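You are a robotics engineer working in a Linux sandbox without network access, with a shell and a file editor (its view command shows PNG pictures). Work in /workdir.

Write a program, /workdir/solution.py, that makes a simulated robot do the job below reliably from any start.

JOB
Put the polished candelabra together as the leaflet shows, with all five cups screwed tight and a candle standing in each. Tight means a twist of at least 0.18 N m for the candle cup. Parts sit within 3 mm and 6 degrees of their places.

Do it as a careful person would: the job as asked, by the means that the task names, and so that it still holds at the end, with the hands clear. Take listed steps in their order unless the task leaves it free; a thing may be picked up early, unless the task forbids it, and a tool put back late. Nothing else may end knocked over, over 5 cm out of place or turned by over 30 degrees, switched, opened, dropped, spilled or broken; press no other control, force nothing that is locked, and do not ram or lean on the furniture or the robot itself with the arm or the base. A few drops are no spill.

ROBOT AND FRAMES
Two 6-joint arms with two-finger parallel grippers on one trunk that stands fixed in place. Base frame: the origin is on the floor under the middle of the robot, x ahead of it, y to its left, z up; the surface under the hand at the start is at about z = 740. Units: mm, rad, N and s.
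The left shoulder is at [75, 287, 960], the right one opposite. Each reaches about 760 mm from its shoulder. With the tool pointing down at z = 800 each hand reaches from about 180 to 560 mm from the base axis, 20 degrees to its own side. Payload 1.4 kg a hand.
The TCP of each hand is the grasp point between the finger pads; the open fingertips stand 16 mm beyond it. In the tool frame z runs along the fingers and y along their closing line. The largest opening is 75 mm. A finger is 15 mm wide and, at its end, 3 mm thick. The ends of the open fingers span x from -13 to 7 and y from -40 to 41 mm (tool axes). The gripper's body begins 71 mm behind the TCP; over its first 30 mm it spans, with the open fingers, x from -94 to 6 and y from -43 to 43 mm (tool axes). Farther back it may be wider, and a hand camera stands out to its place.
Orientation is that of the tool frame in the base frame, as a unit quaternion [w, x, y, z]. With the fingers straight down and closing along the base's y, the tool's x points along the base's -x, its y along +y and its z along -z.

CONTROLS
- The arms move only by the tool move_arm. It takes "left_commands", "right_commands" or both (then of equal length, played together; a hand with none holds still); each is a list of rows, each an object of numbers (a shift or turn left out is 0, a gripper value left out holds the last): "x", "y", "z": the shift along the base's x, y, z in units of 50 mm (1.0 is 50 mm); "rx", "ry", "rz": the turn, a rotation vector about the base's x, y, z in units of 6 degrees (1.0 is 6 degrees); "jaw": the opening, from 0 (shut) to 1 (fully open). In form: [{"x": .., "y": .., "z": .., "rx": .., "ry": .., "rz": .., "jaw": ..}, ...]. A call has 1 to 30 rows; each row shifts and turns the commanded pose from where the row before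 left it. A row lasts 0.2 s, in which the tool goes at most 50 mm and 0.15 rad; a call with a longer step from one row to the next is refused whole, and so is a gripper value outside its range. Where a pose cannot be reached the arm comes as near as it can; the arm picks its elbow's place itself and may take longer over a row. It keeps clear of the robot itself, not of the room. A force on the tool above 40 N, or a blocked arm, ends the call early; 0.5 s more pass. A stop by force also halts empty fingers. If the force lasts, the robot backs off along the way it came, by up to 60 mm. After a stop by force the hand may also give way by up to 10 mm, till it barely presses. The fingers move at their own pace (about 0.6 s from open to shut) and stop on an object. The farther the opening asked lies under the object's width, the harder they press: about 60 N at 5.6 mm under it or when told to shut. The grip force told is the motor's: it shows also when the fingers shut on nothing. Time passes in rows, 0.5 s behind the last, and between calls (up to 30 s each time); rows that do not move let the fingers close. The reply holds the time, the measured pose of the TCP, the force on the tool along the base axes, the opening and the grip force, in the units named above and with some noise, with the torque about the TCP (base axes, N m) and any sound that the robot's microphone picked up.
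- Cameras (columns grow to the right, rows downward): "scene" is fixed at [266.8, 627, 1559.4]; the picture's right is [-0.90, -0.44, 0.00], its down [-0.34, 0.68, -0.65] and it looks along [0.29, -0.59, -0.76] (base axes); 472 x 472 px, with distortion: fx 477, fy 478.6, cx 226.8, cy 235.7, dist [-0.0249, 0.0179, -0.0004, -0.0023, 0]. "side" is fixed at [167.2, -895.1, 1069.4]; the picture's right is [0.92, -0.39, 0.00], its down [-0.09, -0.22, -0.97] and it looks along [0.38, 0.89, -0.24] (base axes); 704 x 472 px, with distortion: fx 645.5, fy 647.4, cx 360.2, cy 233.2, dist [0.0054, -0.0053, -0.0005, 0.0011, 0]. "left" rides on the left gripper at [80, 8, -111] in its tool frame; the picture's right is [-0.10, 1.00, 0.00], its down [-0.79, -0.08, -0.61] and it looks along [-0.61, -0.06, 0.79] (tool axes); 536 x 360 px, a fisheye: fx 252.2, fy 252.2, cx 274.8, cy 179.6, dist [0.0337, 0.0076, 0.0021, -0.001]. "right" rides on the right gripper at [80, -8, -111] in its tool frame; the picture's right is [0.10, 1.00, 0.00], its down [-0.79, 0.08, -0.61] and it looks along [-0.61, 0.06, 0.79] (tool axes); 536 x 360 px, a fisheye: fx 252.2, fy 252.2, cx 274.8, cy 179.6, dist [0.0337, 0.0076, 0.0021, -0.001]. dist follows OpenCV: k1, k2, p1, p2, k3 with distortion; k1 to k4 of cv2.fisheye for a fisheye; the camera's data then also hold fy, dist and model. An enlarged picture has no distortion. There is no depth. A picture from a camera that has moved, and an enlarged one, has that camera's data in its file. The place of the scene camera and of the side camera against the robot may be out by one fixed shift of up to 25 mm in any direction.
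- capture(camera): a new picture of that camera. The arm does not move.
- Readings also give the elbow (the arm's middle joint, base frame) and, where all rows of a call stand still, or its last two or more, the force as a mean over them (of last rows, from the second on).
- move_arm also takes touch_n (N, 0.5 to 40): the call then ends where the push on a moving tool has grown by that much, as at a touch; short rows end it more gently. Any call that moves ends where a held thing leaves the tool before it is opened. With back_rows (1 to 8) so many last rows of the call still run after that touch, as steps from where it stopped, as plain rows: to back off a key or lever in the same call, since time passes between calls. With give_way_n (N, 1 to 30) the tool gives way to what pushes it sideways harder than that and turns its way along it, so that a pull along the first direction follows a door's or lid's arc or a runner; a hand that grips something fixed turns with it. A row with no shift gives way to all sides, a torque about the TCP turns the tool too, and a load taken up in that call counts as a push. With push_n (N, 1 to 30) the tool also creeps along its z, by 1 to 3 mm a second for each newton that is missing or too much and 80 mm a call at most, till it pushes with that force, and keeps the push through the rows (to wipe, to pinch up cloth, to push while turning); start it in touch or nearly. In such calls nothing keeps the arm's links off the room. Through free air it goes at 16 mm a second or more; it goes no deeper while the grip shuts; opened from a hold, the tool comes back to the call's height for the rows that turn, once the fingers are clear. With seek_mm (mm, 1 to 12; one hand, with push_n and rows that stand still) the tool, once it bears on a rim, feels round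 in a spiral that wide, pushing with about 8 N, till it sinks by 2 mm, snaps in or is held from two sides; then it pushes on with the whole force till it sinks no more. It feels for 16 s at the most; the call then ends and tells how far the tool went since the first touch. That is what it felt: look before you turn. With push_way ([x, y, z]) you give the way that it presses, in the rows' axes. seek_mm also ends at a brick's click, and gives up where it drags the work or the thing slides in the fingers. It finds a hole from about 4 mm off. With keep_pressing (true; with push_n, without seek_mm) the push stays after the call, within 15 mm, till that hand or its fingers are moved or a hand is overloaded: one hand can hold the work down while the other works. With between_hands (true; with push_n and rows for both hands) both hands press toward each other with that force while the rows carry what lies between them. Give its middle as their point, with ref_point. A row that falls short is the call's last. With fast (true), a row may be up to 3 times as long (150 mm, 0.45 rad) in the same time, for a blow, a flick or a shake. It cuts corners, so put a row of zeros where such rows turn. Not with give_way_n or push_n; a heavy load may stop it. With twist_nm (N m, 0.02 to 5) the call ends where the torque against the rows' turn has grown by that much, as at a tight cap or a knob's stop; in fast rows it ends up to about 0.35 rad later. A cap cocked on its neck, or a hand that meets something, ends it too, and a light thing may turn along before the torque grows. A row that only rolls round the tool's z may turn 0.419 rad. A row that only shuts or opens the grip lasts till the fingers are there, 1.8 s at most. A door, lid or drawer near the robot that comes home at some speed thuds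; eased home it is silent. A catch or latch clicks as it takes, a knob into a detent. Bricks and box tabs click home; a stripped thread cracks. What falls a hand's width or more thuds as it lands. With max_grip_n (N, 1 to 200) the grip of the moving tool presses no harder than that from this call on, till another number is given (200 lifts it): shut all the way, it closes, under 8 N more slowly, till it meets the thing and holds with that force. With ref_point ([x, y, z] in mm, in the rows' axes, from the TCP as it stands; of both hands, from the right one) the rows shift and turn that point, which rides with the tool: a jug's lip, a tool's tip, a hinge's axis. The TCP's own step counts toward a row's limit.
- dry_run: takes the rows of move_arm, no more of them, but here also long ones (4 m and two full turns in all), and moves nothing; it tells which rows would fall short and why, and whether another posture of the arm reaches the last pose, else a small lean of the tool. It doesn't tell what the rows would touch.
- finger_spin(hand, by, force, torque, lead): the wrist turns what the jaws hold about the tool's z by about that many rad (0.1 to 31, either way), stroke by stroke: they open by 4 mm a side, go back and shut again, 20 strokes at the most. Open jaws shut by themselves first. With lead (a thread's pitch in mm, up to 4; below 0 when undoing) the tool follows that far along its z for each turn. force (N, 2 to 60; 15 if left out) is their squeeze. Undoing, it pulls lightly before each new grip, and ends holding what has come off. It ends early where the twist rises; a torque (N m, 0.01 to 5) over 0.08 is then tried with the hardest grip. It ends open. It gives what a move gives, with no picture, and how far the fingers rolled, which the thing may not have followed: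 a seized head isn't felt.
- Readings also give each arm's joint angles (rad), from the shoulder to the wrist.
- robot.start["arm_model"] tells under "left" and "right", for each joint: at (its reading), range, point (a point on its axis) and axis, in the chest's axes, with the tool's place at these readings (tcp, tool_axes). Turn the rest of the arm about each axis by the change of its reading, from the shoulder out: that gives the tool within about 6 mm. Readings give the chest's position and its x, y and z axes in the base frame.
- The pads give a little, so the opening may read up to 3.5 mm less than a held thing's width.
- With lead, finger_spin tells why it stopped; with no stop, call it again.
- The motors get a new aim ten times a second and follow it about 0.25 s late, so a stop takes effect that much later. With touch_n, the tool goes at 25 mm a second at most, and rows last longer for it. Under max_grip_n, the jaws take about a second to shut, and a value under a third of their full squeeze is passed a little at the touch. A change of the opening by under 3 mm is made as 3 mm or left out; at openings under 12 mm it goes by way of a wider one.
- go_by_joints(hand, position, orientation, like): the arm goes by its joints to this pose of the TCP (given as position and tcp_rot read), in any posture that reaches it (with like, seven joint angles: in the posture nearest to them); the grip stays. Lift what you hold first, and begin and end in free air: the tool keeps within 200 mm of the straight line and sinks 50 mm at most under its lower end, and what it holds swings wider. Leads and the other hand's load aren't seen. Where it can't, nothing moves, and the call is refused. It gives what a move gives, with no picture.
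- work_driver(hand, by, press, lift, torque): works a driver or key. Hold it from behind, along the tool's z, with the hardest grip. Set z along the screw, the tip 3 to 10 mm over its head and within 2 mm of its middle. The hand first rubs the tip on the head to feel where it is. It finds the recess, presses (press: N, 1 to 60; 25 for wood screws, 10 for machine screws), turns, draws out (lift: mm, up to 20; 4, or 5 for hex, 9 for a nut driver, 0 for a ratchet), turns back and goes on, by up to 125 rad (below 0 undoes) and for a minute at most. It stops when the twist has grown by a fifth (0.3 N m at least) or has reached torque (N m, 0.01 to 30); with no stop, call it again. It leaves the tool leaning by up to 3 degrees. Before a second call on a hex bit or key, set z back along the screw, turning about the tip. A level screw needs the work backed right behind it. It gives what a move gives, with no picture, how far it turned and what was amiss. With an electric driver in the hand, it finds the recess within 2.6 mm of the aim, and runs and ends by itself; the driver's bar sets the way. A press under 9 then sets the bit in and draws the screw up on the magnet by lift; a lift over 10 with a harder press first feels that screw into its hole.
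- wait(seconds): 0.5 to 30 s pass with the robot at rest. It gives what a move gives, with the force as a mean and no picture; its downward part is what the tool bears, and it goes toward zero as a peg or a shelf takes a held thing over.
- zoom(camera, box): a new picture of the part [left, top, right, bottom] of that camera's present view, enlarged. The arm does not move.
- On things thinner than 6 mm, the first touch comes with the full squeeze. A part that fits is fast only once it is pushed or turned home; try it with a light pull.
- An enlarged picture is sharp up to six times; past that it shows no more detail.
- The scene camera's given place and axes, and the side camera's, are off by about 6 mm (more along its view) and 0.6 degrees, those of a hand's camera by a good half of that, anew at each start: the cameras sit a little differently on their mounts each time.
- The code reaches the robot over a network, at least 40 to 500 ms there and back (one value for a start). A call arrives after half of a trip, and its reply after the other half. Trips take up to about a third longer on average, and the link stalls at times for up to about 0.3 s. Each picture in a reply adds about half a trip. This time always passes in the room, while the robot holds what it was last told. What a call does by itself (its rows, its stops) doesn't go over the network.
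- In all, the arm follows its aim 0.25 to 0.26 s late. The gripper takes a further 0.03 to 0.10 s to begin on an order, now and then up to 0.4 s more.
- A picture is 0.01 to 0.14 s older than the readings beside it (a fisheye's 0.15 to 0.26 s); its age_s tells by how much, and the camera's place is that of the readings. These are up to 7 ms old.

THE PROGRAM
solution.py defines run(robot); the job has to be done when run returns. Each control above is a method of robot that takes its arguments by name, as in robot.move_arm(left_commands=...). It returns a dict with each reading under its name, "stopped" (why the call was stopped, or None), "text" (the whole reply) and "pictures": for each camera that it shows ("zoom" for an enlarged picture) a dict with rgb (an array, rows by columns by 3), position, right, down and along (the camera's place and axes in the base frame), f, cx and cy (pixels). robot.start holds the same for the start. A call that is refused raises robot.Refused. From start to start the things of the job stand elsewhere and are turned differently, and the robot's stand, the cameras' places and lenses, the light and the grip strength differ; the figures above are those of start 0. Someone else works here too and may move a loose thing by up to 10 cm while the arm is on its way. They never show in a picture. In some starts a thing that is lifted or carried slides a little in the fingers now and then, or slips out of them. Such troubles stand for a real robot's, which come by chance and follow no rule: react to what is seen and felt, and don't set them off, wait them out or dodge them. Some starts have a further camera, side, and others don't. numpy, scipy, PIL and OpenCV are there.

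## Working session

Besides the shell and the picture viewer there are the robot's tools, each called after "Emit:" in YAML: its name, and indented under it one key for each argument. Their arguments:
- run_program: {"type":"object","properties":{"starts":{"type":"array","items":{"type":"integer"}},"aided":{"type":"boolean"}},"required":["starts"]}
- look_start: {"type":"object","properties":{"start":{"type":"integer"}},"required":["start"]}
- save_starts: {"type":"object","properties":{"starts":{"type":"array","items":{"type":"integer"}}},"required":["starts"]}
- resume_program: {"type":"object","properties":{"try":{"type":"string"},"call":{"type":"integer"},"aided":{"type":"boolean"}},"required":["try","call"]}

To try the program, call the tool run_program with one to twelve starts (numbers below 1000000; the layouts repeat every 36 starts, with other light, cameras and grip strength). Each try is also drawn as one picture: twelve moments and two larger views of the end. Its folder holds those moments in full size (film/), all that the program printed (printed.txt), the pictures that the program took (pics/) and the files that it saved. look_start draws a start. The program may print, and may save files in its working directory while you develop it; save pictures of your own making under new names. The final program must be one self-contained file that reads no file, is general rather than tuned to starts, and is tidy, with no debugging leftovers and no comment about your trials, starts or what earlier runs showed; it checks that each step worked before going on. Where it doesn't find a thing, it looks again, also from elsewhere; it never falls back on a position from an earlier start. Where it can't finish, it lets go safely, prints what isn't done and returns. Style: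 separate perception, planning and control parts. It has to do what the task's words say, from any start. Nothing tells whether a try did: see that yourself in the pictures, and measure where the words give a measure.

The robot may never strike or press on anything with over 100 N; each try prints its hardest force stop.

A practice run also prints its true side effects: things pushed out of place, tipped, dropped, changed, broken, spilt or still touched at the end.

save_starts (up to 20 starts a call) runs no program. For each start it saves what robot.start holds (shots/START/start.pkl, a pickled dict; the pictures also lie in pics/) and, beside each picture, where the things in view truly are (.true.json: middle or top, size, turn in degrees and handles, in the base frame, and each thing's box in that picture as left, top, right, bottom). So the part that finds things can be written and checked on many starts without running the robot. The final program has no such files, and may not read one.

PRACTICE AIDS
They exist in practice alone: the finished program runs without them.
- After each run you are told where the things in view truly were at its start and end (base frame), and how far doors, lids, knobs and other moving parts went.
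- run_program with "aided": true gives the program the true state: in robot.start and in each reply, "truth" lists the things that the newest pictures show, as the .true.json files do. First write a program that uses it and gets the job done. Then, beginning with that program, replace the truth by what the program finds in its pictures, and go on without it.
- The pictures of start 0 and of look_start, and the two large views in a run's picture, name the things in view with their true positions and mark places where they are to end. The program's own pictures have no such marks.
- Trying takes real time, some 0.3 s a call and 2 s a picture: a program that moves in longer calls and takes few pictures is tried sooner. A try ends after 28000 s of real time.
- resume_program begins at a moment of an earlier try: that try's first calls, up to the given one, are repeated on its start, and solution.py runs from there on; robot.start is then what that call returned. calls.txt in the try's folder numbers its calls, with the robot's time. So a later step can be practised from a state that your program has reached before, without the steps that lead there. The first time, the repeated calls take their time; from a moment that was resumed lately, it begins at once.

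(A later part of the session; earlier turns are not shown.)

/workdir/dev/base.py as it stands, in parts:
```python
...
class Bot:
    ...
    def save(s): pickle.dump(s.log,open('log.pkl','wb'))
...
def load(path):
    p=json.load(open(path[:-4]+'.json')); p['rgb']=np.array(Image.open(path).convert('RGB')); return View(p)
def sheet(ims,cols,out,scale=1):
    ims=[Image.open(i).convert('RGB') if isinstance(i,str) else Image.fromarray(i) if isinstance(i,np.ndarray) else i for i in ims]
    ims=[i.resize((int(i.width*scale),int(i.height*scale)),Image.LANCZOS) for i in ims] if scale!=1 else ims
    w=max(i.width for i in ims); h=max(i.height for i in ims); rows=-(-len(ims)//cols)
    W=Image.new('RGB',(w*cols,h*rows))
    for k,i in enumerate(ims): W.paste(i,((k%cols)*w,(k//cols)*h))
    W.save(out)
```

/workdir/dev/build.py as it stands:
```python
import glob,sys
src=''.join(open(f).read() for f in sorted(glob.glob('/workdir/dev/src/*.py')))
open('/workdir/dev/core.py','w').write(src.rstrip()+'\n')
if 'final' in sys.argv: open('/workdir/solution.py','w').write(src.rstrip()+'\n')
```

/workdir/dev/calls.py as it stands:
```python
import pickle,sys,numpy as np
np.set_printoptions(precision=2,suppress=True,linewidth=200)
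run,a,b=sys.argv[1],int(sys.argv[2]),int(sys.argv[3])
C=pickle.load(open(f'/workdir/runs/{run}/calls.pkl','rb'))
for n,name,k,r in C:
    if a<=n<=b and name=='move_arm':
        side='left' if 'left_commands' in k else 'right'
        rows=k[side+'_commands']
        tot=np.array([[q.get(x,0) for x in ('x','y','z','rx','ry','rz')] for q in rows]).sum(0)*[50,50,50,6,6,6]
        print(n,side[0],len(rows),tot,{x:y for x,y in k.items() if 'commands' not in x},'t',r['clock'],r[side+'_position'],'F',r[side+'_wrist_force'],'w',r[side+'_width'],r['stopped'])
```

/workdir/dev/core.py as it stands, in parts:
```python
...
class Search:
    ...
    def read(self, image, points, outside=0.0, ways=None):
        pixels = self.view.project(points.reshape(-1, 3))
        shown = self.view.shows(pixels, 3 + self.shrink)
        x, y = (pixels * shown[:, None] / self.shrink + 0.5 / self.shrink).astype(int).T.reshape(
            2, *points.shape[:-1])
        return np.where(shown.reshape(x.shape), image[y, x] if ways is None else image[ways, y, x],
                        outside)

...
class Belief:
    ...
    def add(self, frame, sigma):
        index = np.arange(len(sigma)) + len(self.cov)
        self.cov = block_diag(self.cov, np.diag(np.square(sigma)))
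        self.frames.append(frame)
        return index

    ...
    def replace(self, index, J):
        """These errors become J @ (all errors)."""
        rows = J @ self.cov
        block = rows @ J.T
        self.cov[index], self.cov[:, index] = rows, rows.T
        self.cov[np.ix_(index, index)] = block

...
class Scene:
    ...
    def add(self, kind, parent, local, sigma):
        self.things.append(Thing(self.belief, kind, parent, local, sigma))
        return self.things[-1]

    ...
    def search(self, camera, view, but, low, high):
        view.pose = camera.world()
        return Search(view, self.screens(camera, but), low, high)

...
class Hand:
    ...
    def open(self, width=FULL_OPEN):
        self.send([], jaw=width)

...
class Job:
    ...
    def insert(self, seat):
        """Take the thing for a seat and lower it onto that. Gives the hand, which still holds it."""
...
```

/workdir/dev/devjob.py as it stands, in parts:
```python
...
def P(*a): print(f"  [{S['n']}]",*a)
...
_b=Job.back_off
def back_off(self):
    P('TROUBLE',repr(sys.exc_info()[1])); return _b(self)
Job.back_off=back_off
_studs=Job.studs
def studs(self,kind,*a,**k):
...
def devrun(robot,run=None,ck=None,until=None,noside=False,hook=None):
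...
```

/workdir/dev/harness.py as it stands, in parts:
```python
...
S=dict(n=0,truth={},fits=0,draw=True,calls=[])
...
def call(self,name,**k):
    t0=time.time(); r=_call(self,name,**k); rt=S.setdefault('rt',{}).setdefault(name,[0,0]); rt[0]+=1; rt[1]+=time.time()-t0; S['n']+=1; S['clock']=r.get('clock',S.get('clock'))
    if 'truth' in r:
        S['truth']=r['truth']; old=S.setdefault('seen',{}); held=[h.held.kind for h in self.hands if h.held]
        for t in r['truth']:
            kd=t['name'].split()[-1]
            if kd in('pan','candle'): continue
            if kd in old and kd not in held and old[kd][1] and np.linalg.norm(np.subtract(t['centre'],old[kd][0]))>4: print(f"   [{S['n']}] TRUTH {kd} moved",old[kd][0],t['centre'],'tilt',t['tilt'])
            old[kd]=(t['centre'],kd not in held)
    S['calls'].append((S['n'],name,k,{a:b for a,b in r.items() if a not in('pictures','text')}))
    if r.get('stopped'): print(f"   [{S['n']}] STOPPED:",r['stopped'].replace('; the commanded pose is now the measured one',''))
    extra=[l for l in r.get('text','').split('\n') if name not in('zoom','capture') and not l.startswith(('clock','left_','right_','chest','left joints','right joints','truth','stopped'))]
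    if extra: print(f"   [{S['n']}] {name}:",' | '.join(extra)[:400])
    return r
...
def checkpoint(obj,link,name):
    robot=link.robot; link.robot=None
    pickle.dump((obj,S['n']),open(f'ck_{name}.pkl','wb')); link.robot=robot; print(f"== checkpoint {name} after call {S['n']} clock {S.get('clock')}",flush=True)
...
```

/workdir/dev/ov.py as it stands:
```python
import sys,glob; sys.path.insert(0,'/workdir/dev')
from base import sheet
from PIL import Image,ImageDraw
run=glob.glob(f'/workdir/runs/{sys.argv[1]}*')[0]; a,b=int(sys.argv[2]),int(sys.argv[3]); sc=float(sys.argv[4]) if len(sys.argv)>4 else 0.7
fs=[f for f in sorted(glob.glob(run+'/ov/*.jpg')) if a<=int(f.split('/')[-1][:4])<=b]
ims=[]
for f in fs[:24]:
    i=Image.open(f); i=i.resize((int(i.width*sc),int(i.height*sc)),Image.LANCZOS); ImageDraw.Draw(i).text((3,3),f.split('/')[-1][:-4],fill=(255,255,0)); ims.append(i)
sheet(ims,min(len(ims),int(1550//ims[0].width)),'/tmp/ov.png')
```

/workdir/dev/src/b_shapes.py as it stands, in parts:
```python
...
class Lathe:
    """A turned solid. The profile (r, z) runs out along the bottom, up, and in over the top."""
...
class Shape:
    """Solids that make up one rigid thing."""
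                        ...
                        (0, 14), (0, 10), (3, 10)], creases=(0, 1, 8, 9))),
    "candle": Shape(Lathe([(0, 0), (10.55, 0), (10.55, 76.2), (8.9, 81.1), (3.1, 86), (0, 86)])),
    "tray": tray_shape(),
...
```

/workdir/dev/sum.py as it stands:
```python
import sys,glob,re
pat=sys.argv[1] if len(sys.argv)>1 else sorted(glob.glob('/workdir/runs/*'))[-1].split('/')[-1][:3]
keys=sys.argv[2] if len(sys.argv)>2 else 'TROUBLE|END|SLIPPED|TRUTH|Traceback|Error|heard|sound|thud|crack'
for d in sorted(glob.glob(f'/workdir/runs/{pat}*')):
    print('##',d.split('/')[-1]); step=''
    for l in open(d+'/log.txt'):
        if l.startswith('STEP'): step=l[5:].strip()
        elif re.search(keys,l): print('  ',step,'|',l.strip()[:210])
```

View /workdir/runs/019_start1/film.png

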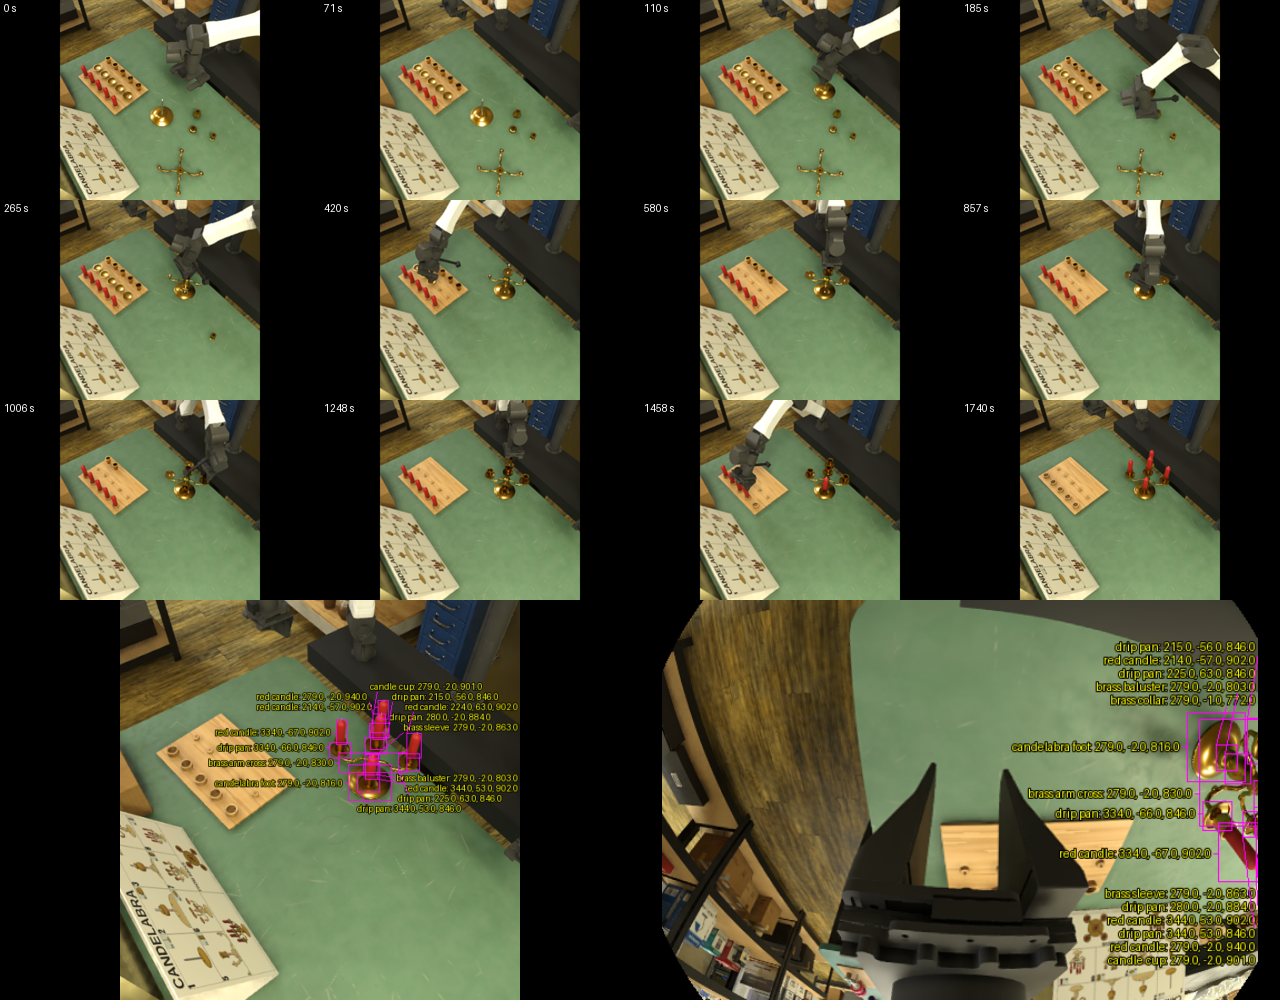

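```bash
cd /workdir; python3 dev/sum.py 019 'TROUBLE|END|SLIPPED|MISS|TRUTH|took|aligned|inserted|confirmed|STOPPED' | cut -c1-170
```

```text
## 019_start1
   candle 1 of 5 | [654] right SLIPPED(0.55) candle f=754 score 0.86 n=174 chi=1.7 d=[2.7 0.9 3.1] [ 1.4 -3.4 -0.2]
   candle 1 of 5 | [654] took candle right pitch 35 w 20.8 in hand [26.65  0.29 58.23] axis [-3.22 -1.26]
   candle 1 of 5 | [665] aligned [ 0.12 -0.13  2.88] doubt [0.18 0.2  0.25] in hand [26.47  0.23 58.25]
   candle 1 of 5 | [666] inserted [-0.4   0.28  0.64] [-0.08  0.02] F [1.6, 0.9, 3.3]
   candle 1 of 5 | [668] confirmed candle [ 0.13  0.01 -0.07] cross yaw -50 foot [277.08  -1.52]
   candle 2 of 5 | [677] took candle right pitch 35 w 20.8 in hand [30.21 -0.04 56.18] axis [ 0.88 -0.03]
   candle 2 of 5 | [679] right SLIPPED(0.71) candle f=757 score 0.83 n=179 chi=1.0 d=[1.  2.  0.9] [ 4.3 -2.1 -0.1]
   candle 2 of 5 | [687] aligned [ 0.06 -0.41  3.03] doubt [0.15 0.23 0.26] in hand [27.83  0.1  56.79]
   candle 2 of 5 | [688] STOPPED: stopped in row 13 (right hand): the force on the tool changed by as much as was asked; the commanded pose now lies on the row's line, as
   candle 2 of 5 | [690] STOPPED: stopped in row 8 (right hand): the force on the tool changed by as much as was asked; the commanded pose now lies on the row's line, as 
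   candle 2 of 5 | [691] TROUBLE Trouble('the candle does not go down')
   candle 2 of 5 | [692] took candle right pitch 35 w 20.8 in hand [27.83  0.1  56.79] axis [-0.17  0.08]
   candle 2 of 5 | [694] right SLIPPED(0.75) candle f=774 score 0.82 n=182 chi=1.9 d=[-0.5 -0.1  0.7] [-0.7  0.7 -0.1]
   candle 2 of 5 | [709] aligned [0.44 0.02 3.16] doubt [0.14 0.23 0.26] in hand [27.86  0.44 56.  ]
   candle 2 of 5 | [710] inserted [-0.03  0.42  0.74] [-0.23 -0.17] F [0.1, 0.7, 4.6]
   candle 2 of 5 | [712] confirmed candle [-0.07 -0.08 -0.08] cross yaw -50 foot [277.07  -1.38]
   candle 3 of 5 | [723] took candle right pitch 25 w 20.8 in hand [22.64  0.12 60.82] axis [-1.85 -0.44]
   candle 3 of 5 | [738] aligned [0.41 0.14 3.91] doubt [0.19 0.16 0.28] in hand [22.66  0.13 60.25]
   candle 3 of 5 | [739] inserted [0.36 0.06 0.57] [ 0.07 -0.22] F [0.4, 0.8, 6.2]
   candle 3 of 5 | [741] confirmed candle [ 0.09 -0.07 -0.11] cross yaw -50 foot [277.08  -1.46]
   candle 4 of 5 | [752] took candle right pitch 35 w 20.8 in hand [30.13  0.12 55.82] axis [ 1.74 -0.37]
   candle 4 of 5 | [754] right SLIPPED(0.70) candle f=758 score 0.75 n=180 chi=1.6 d=[2.  2.9 1.3] [ 6.6 -4.3 -0.1]
   candle 4 of 5 | [771] aligned [-0.42  0.04  3.52] doubt [0.17 0.21 0.25] in hand [26.52  0.24 57.  ]
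   candle 4 of 5 | [772] STOPPED: stopped in row 11 (right hand): the force on the tool changed by as much as was asked; the commanded pose now lies on the row's line, as
   candle 4 of 5 | [774] STOPPED: stopped in row 5 (right hand): the force on the tool changed by as much as was asked; the commanded pose now lies on the row's line, as 
   candle 4 of 5 | [775] TROUBLE Trouble('the candle does not go down')
   candle 4 of 5 | [776] took candle right pitch 35 w 20.5 in hand [26.52  0.24 57.  ] axis [ 0.04 -0.22]
   candle 4 of 5 | [778] right SLIPPED(0.57) candle f=786 score 0.75 n=175 chi=1.7 d=[-0.2 -0.7 -0.2] [-6.1  3.6  0.4]
   candle 4 of 5 | [795] aligned [ 0.   -0.55  1.94] doubt [0.17 0.22 0.19] in hand [27.1  -0.04 56.66]
   candle 4 of 5 | [796] inserted [ 0.12  0.75 -0.67] [-0.25 -0.27] F [-1.3, 0.2, 3.2]
   candle 4 of 5 | [798] confirmed candle [ 0.07 -0.04 -0.07] cross yaw -50 foot [277.06  -1.49]
   candle 5 of 5 | [810] right SLIPPED(0.67) candle f=759 score 0.81 n=176 chi=2.0 d=[1.3 0.2 1.6] [-0.4 -4.5 -0.2]
   candle 5 of 5 | [810] took candle right pitch 35 w 20.8 in hand [25.65  0.47 57.21] axis [-4.4   0.35]
   candle 5 of 5 | [821] aligned [0.44 0.26 1.02] doubt [0.15 0.18 0.23] in hand [25.68  0.41 56.86]
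   candle 5 of 5 | [822] STOPPED: stopped in row 13 (right hand): the force on the tool changed by as much as was asked; the commanded pose now lies on the row's line, as
   candle 5 of 5 | [824] STOPPED: stopped in row 6 (right hand): the force on the tool changed by as much as was asked; the commanded pose now lies on the row's line, as 
   candle 5 of 5 | [825] TROUBLE Trouble('the candle does not go down')
   candle 5 of 5 | [826] took candle right pitch 35 w 20.8 in hand [25.68  0.41 56.86] axis [0.16 0.02]
   candle 5 of 5 | [828] right SLIPPED(0.59) candle f=788 score 0.75 n=171 chi=1.7 d=[ 0.5  0.2 -1. ] [-4.9  3.3  0.5]
   candle 5 of 5 | [839] aligned [-0.02  0.04  2.64] doubt [0.18 0.21 0.21] in hand [25.86  0.08 57.86]
   candle 5 of 5 | [840] inserted [-1.43 -0.4  -0.48] [-0.33 -0.41] F [0.6, 0.9, 1.4]
   candle 5 of 5 | [842] confirmed candle [ 0.04 -0.05 -0.07] cross yaw -50 foot [276.95  -1.43]
   moving the hands clear | END done real 528 cpu 47 {'move_arm': (123, 401), 'zoom': (77, 82)}
```

```bash
cd /workdir; sed -n '/STEP candle 4/,/STEP candle 5/p' runs/019_start1/log.txt | cut -c1-150 | head -40; python3 dev/ov.py 019 746 778 0.7; python3 dev/calls.py 019_start1 746 777 | cut -c1-170
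```

```text
STEP candle 4 of 5
   [743] right candle f=878 score 0.88 n=208 chi=1.4 d=[-1.   0.   0.4] [-0.1 -0.1 -0. ]
   [745] right candle f=774 score 0.80 n=200 chi=1.0 d=[ 0.1 -0.2 -0.3] [-0.  0. -0.]
   [752] right candle f=746 score 0.65 n=173 chi=3.2 d=[-1.9  0.4  0.4] [ 0.4  1.5 -0.1]
  [752] took candle right pitch 35 w 20.8 in hand [30.13  0.12 55.82] axis [ 1.74 -0.37]
   [754] right SLIPPED(0.70) candle f=758 score 0.75 n=180 chi=1.6 d=[2.  2.9 1.3] [ 6.6 -4.3 -0.1]
   [755] right foot+17 f=491 score 0.75 n=783 chi=2.7 d=[ 0.8 -1.4 -0.4] [-0.1  0.  -0.2]
   [757] scene candle+18 f=2874 score 0.74 n=1186 chi=1.2 d=[-0.2  0.2 -0. ] [-0.1  0.   0. ]
   [758] side candle+18 f=3652 score 0.56 n=1082 chi=1.0 d=[ 0.1  0.1 -0. ] [-0.2  0.2  0. ]
   [759] right candle+18 f=824 score 0.72 n=860 chi=4.0 d=[-0.  0. -0.] [-0.1  0.   0. ]
   [763] right candle+18 f=828 score 0.73 n=877 chi=1.1 d=[-0.  -0.1  0. ] [ 0.   0.1 -0. ]
   [767] right candle+18 f=818 score 0.73 n=879 chi=1.2 d=[-0. -0.  0.] [ 0.  0. -0.]
   [771] right candle+18 f=822 score 0.73 n=866 chi=1.2 d=[-0. -0.  0.] [ 0.  0. -0.]
  [771] aligned [-0.42  0.04  3.52] doubt [0.17 0.21 0.25] in hand [26.52  0.24 57.  ]
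   [772] STOPPED: stopped in row 11 (right hand): the force on the tool changed by as much as was asked; the commanded pose now lies on the row's line
   [774] STOPPED: stopped in row 5 (right hand): the force on the tool changed by as much as was asked; the commanded pose now lies on the row's line,
  [775] TROUBLE Trouble('the candle does not go down')
  [776] took candle right pitch 35 w 20.5 in hand [26.52  0.24 57.  ] axis [ 0.04 -0.22]
   [778] right SLIPPED(0.57) candle f=786 score 0.75 n=175 chi=1.7 d=[-0.2 -0.7 -0.2] [-6.1  3.6  0.4]
   [779] right foot+17 f=492 score 0.73 n=731 chi=1.5 d=[-0.5  0.1 -0. ] [-0.  -0.   0.1]
   [781] scene candle+18 f=2874 score 0.73 n=1150 chi=1.6 d=[-0.1 -0.3  0.4] [ 1.  -0.7 -0. ]
   [782] side candle+18 f=3652 score 0.56 n=1082 chi=0.5 d=[ 0. -0.  0.] [ 0. -0. -0.]
   [783] right candle+18 f=847 score 0.75 n=921 chi=1.6 d=[0. 0. 0.] [ 0.1 -0.1 -0. ]
   [787] right candle+18 f=827 score 0.78 n=924 chi=1.1 d=[ 0.  0. -0.] [-0. -0. -0.]
   [791] right candle+18 f=832 score 0.76 n=915 chi=1.8 d=[ 0.   0.1 -0. ] [-0. -0. -0.]
   [793] right candle+18 f=834 score 0.76 n=921 chi=2.5 d=[ 0.  0. -0.] [-0. -0. -0.]
   [795] right candle+18 f=837 score 0.77 n=921 chi=2.0 d=[ 0.  0. -0.] [-0. -0. -0.]
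  [795] aligned [ 0.   -0.55  1.94] doubt [0.17 0.22 0.19] in hand [27.1  -0.04 56.66]
  [796] inserted [ 0.12  0.75 -0.67] [-0.25 -0.27] F [-1.3, 0.2, 3.2]
   [798] right foot+18 f=530 score 0.75 n=822 chi=0.7 d=[ 0.2 -0.1  0.1] [ 0. -0. -0.]
  [798] confirmed candle [ 0.07 -0.04 -0.07] cross yaw -50 foot [277.06  -1.49]
== checkpoint candle4 after call 798 clock 1657.2
STEP candle 5 of 5
746 r 3 [-0.76  0.43 -3.53 -0.01 -0.12 -0.2 ] {} t 1578.6 [630.3, -320.9, 818.0] F [1.7, 0.4, 0.9] w 36.8 None
747 r 3 [ 0.75 -0.61  0.78  0.18 -0.09  0.29] {} t 1580.0 [632.3, -322.3, 819.5] F [-5.2, 0.4, 0.7] w 36.8 None
748 r 3 [-1.24  0.56 -0.72 -0.08  0.4   0.4 ] {} t 1581.4 [632.1, -321.9, 819.1] F [0.9, 0.1, 1.5] w 36.8 None
749 r 3 [-1.01  0.21 -0.31 -0.35  0.15  0.08] {} t 1582.8 [629.5, -320.8, 816.5] F [2.7, -0.6, -0.4] w 36.8 None
750 r 3 [0. 0. 0. 0. 0. 0.] {'max_grip_n': 14} t 1585.2 [631.0, -320.8, 817.8] F [5.1, -1.4, 1.3] w 20.8 None
751 r 7 [ 0.01 -0.17 22.02  0.    0.   -0.01] {} t 1587.4 [629.8, -321.7, 834.8] F [1.3, -0.5, -2.6] w 20.8 None
753 r 22 [-422.19  264.13  134.87    1.76   -1.13   60.48] {} t 1593.7 [207.6, -57.8, 972.4] F [-1.3, -1.3, -1.1] w 20.8 None
756 r 6 [  5.02   3.39 -18.04  -6.82   4.46  -0.5 ] {} t 1597.3 [213.6, -53.8, 955.0] F [-0.7, -2.4, -1.4] w 20.8 None
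760 r 3 [-2.76  0.14 -1.37  0.29  0.03  0.42] {} t 1601.7 [210.7, -54.5, 953.4] F [1.7, 2.2, 2.0] w 20.8 None
761 r 3 [ 0.24  0.81  0.25  0.3  -0.04 -0.05] {} t 1603.1 [209.8, -54.2, 953.3] F [0.5, 1.5, 0.3] w 20.8 None
762 r 3 [ 1.89  0.07  0.36  0.33 -0.03 -0.32] {} t 1604.5 [211.6, -54.6, 953.2] F [-0.6, 1.3, -0.6] w 20.8 None
764 r 3 [-0.69  1.28  0.44  0.09 -0.24  0.27] {} t 1607.1 [210.2, -53.0, 954.6] F [1.3, 1.3, 0.8] w 20.8 None
765 r 3 [ 1.56 -0.87 -0.94 -0.28  0.12 -0.24] {} t 1608.5 [213.0, -53.6, 953.6] F [-1.9, -1.7, -1.0] w 20.8 None
766 r 3 [-2.17  0.28  0.07 -0.09  0.03  0.41] {} t 1609.9 [211.5, -52.8, 953.5] F [-0.1, -1.3, -0.9] w 20.8 None
768 r 3 [-0.9  -0.6   0.08 -0.15  0.    0.1 ] {} t 1612.5 [210.5, -52.5, 954.1] F [0.5, 1.2, -1.8] w 20.8 None
769 r 3 [ 0.9  -1.38 -0.49 -0.1   0.05 -0.34] {} t 1613.9 [210.8, -54.4, 953.3] F [-1.3, -0.9, -2.4] w 20.8 None
770 r 3 [ 0.64  0.49  0.33  0.04 -0.19  0.04] {} t 1615.3 [211.5, -53.9, 954.1] F [-2.3, -1.9, -1.5] w 20.8 None
772 r 16 [ -0.89   0.79 -27.55  -0.     0.     0.13] {'touch_n': 12} t 1619.6 [210.5, -52.6, 938.0] F [-0.2, -1.2, 0.0] w 20.5 stopped in row 11 (right hand): the force o
773 r 2 [0. 0. 0. 0. 0. 0.] {} t 1620.8 [210.5, -52.6, 938.1] F [-0.6, -1.3, 0.3] w 20.5 None
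774 r 9 [ -0.27  -0.25 -11.51  -0.09   0.1   -0.06] {'touch_n': 12} t 1622.5 [210.7, -52.1, 936.9] F [-1.0, -2.8, -0.8] w 20.8 stopped in row 5 (right hand): the force on
775 r 2 [0. 0. 0. 0. 0. 0.] {} t 1623.7 [211.4, -52.4, 937.0] F [0.3, 0.3, -0.2] w 20.5 None
776 r 8 [ 0.6  -0.61 30.02 -0.    0.   -0.05] {} t 1626.1 [211.3, -53.5, 966.2] F [-0.4, 0.4, -1.6] w 20.5 None
777 r 3 [ 0.49 -0.75  2.48 -0.17 -0.02 -0.13] {} t 1627.6 [211.4, -54.6, 968.4] F [0.5, 0.2, -1.3] w 20.5 None
```

View /tmp/ov.png

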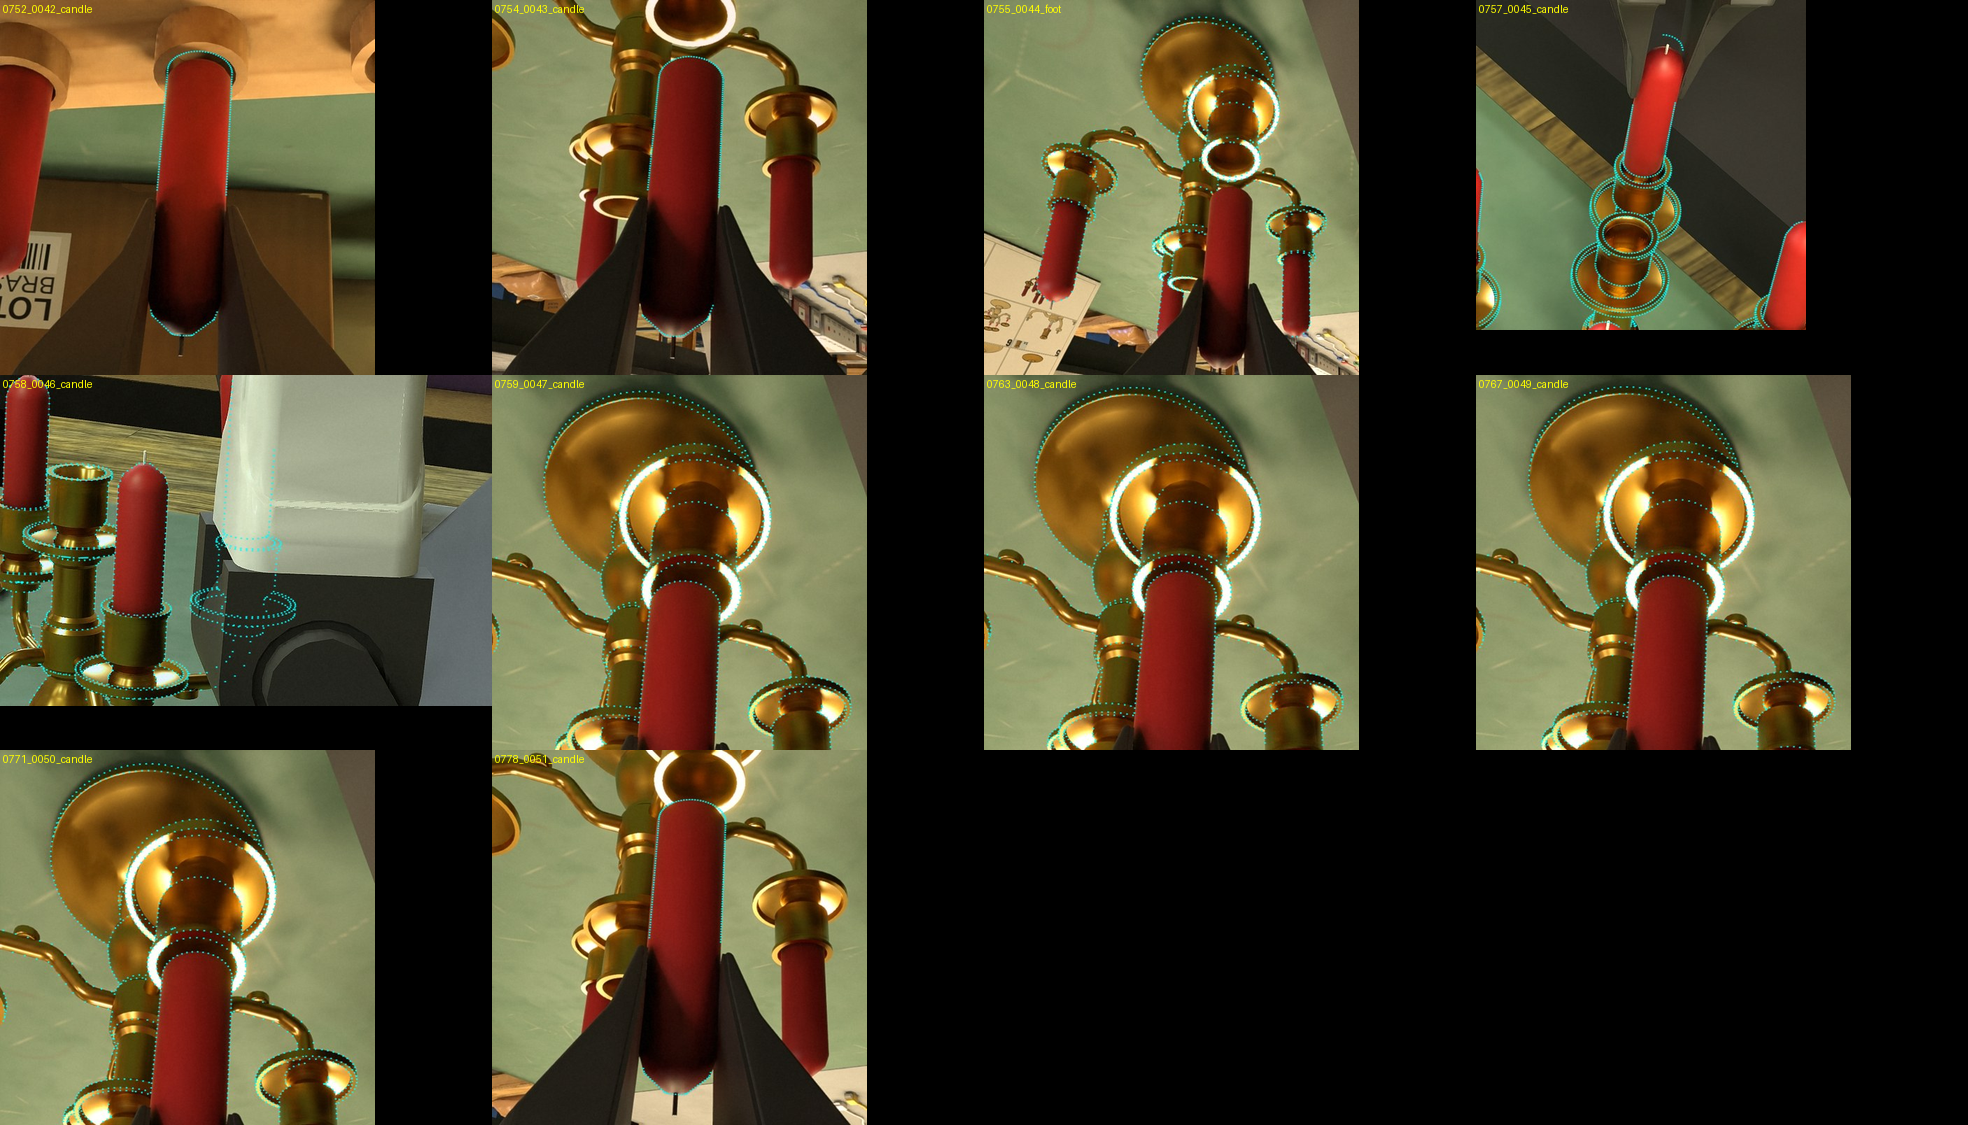

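```bash
cd /workdir; python3 - <<'E'
import json,glob
d=json.load(open(glob.glob('/workdir/shots/1/pics/*scene*.true.json')[0]))
for t in (d if isinstance(d,list) else d.get('things',d.get('truth',[]))):
    if 'candle' in t['name'] : print(t); break
E
ls runs/019_start1/pics | wc -l; ls runs/019_start1/pics | sed -n '1,6p'; ls runs/019_start1/ov | grep -E "^07(43|45|58|82)"; python3 - <<'E'
from PIL import Image
import glob
a=Image.open(glob.glob('/workdir/runs/019_start1/ov/0758*')[0]).crop((130,90,290,250)).resize((640,640),Image.LANCZOS)
b=Image.open(glob.glob('/workdir/runs/019_start1/ov/0743*')[0]).resize((640,640),Image.LANCZOS)
c=Image.open(glob.glob('/workdir/runs/019_start1/ov/0745*')[0]).resize((640,640),Image.LANCZOS)
s=Image.new('RGB',(1920,640)); s.paste(a,(0,0)); s.paste(b,(640,0)); s.paste(c,(1280,0)); s.resize((1500,500),Image.LANCZOS).save('/tmp/a.png')
E
```

```text
{'name': 'red candle', 'centre': [618.0, -129.0, 793.0], 'size': [21.0, 21.0, 86.0], 'yaw': -83.0, 'tilt': 0, 'foot_top_z': [750.0, 836.0], 'box': [121, 225, 137, 252]}
156
702_zoom.json
702_zoom.png
704_zoom.json
704_zoom.png
706_zoom.json
706_zoom.png
0743_0040_candle.jpg
0745_0041_candle.jpg
0758_0046_candle.jpg
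0782_0054_candle.jpg
```

View /tmp/a.png

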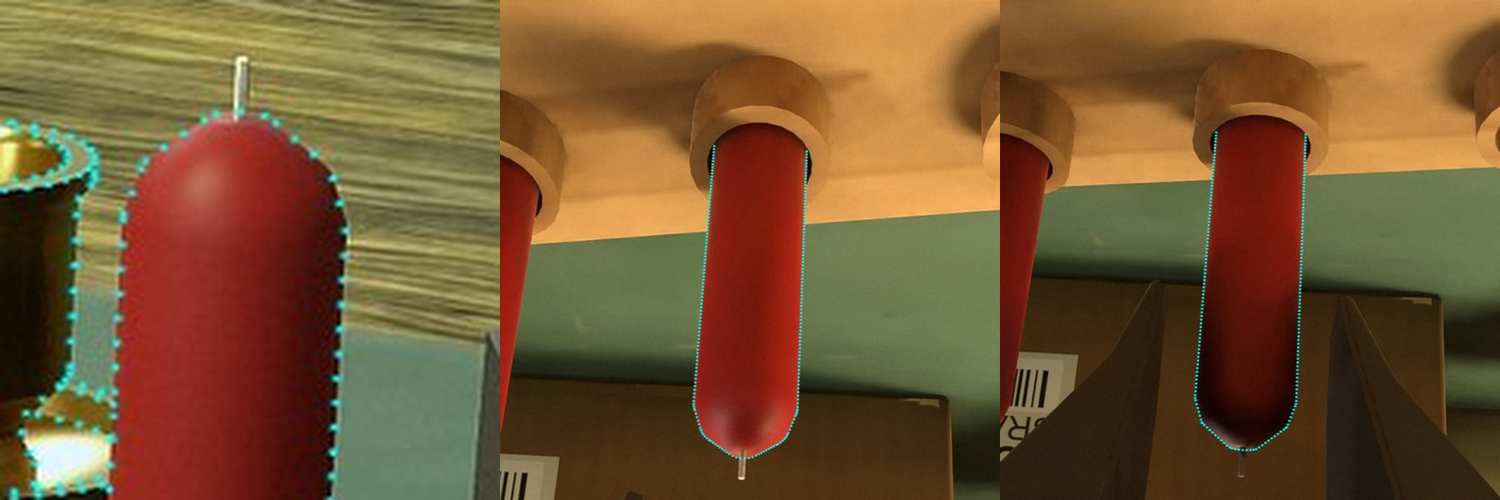

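```bash
cd /workdir; grep -E "(side|scene) .*candle\+" runs/019_start1/log.txt | cut -c1-60; python3 - <<'E'
from PIL import Image
import glob,json,re
fs=sorted(glob.glob('/workdir/runs/019_start1/pics/*.png'))
L=[l for l in open('/workdir/runs/019_start1/log.txt') if re.search(r'side .*candle\+',l)]
ov=[glob.glob('/workdir/runs/019_start1/ov/%04d_*'%int(l.split(']')[0].split('[')[1]))[0] for l in L]
import sys; sys.path.insert(0,'/workdir/dev')
from base import sheet
side=[f for f in fs if json.load(open(f[:-3]+'json')).get('f',0)>3000]
print(len(side))
ims=[Image.open(f).convert('RGB') for f in side[:6]]
ims=[i.crop((i.width//2-120,i.height//2-120,i.width//2+120,i.height//2+120)).resize((480,480),Image.LANCZOS) for i in ims]
sheet(ims,3,'/tmp/a.png')
E
```

```text
   [659] scene candle+15 f=2883 score 0.71 n=746 chi=0.9 d=[
   [660] side candle+15 f=3649 score 0.78 n=1056 chi=1.2 d=[
   [682] scene candle+16 f=2871 score 0.70 n=610 chi=0.6 d=[
   [683] side candle+16 f=3649 score 0.61 n=891 chi=0.7 d=[-
   [697] scene candle+16 f=2871 score 0.71 n=611 chi=1.0 d=[
   [698] side candle+16 f=3649 score 0.61 n=912 chi=1.0 d=[0
   [728] scene candle+17 f=2886 score 0.71 n=1112 chi=1.4 d=
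   [729] side candle+17 f=3649 score 0.66 n=1166 chi=0.9 d=[
   [757] scene candle+18 f=2874 score 0.74 n=1186 chi=1.2 d=
   [758] side candle+18 f=3652 score 0.56 n=1082 chi=1.0 d=[
   [781] scene candle+18 f=2874 score 0.73 n=1150 chi=1.6 d=
   [782] side candle+18 f=3652 score 0.56 n=1082 chi=0.5 d=[
   [815] scene candle+19 f=2877 score 0.73 n=815 chi=0.6 d=[
   [816] side candle+19 f=3652 score 0.59 n=1191 chi=0.7 d=[
   [831] scene candle+19 f=2877 score 0.72 n=834 chi=0.9 d=[
   [832] side candle+19 f=3652 score 0.59 n=1191 chi=0.6 d=[
8
```

View /tmp/a.png

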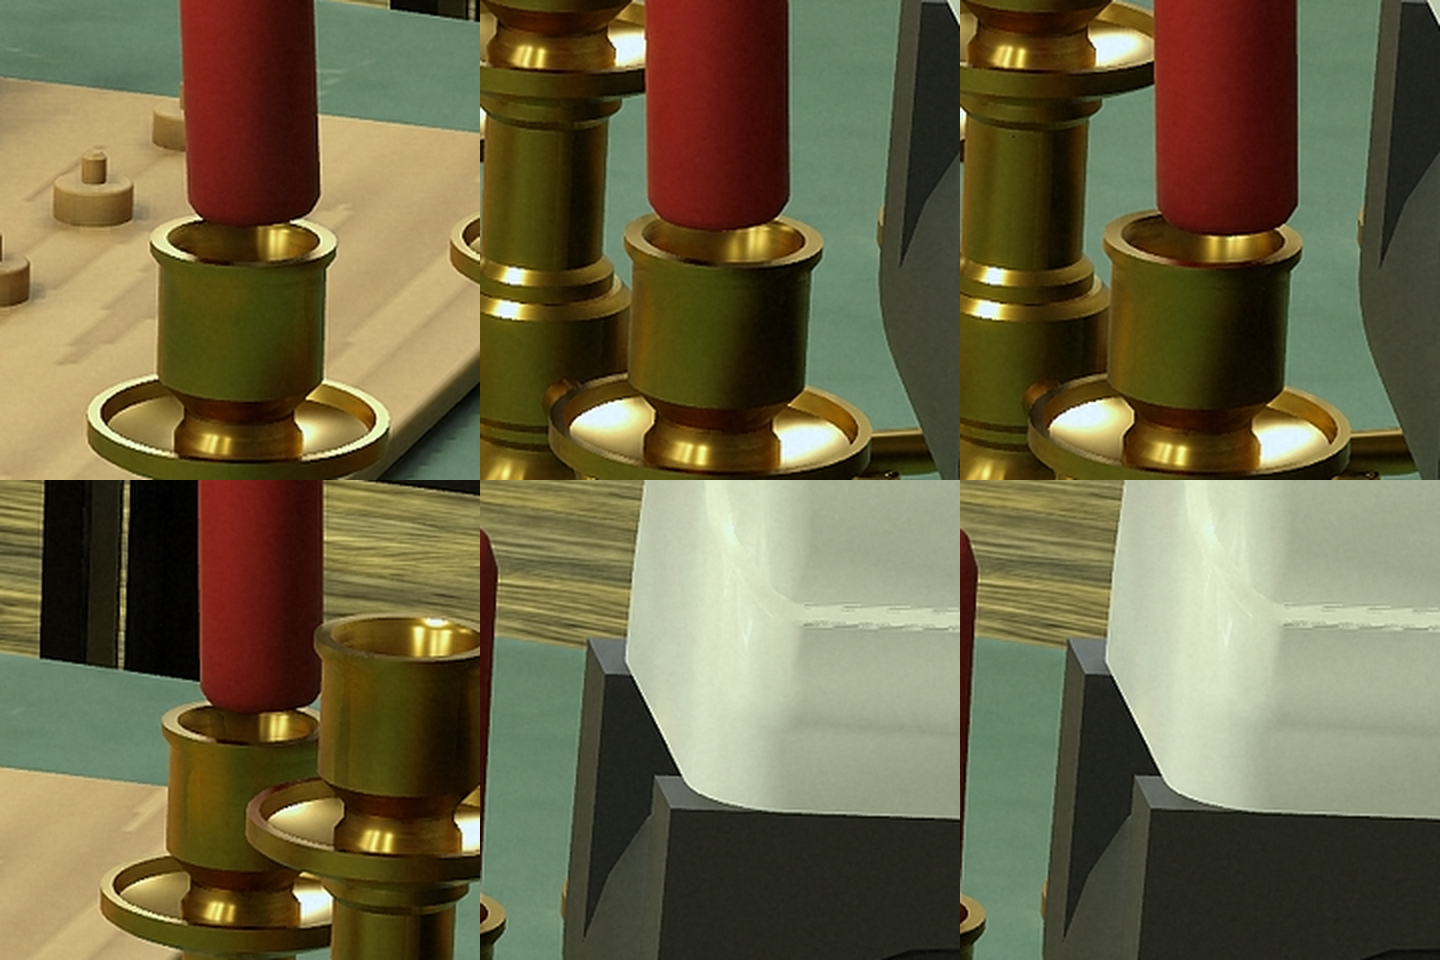

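```bash
cd /workdir; python3 - <<'E'
p='dev/src/b_shapes.py'; s=open(p).read()
s=s.replace('''    "candle": Shape(Lathe([(0, 0), (10.55, 0), (10.55, 76.2), (8.9, 81.1), (3.1, 86), (0, 86)])),''','''    "candle": Shape(Lathe([(0, 0), (8.8, 0), (10.5, 2), (10.5, 76.2), (8.9, 81.1), (3.1, 86),
                           (0, 86)])),''')
open(p,'w').write(s)
p='dev/harness.py'; s=open(p).read()
s=s.replace('''    S['calls'].append(''','''        for t in r['truth']:
            kd=t['name'].split()[-1]; key=(kd,*np.round(np.array(t['centre'])/8),round(t['tilt']/15))
            if t['tilt']>12 and kd not in held and key not in S.setdefault('tilted',set()): S['tilted'].add(key); print(f"   [{S['n']}] TRUTH {kd} tilted",t['centre'],t['tilt'],t['yaw'])
    S['calls'].append(''')
open(p,'w').write(s)
p='dev/devjob.py'; s=open(p).read()
s=s.replace('''    P('TROUBLE',repr(sys.exc_info()[1])); return _b(self)''','''    P('TROUBLE',repr(sys.exc_info()[1]))
    if 'go down' not in repr(sys.exc_info()[1]): S['ntr']=S.get('ntr',0)+1; checkpoint(self,self.link,'trouble%d'%S['ntr'])
    return _b(self)''')
open(p,'w').write(s)
E
python3 dev/build.py; cat > solution.py <<'E'
import sys; sys.path.insert(0,'/workdir/dev')
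from devjob import *
def run(robot): devrun(robot)
E
```

```text
(no output)
```

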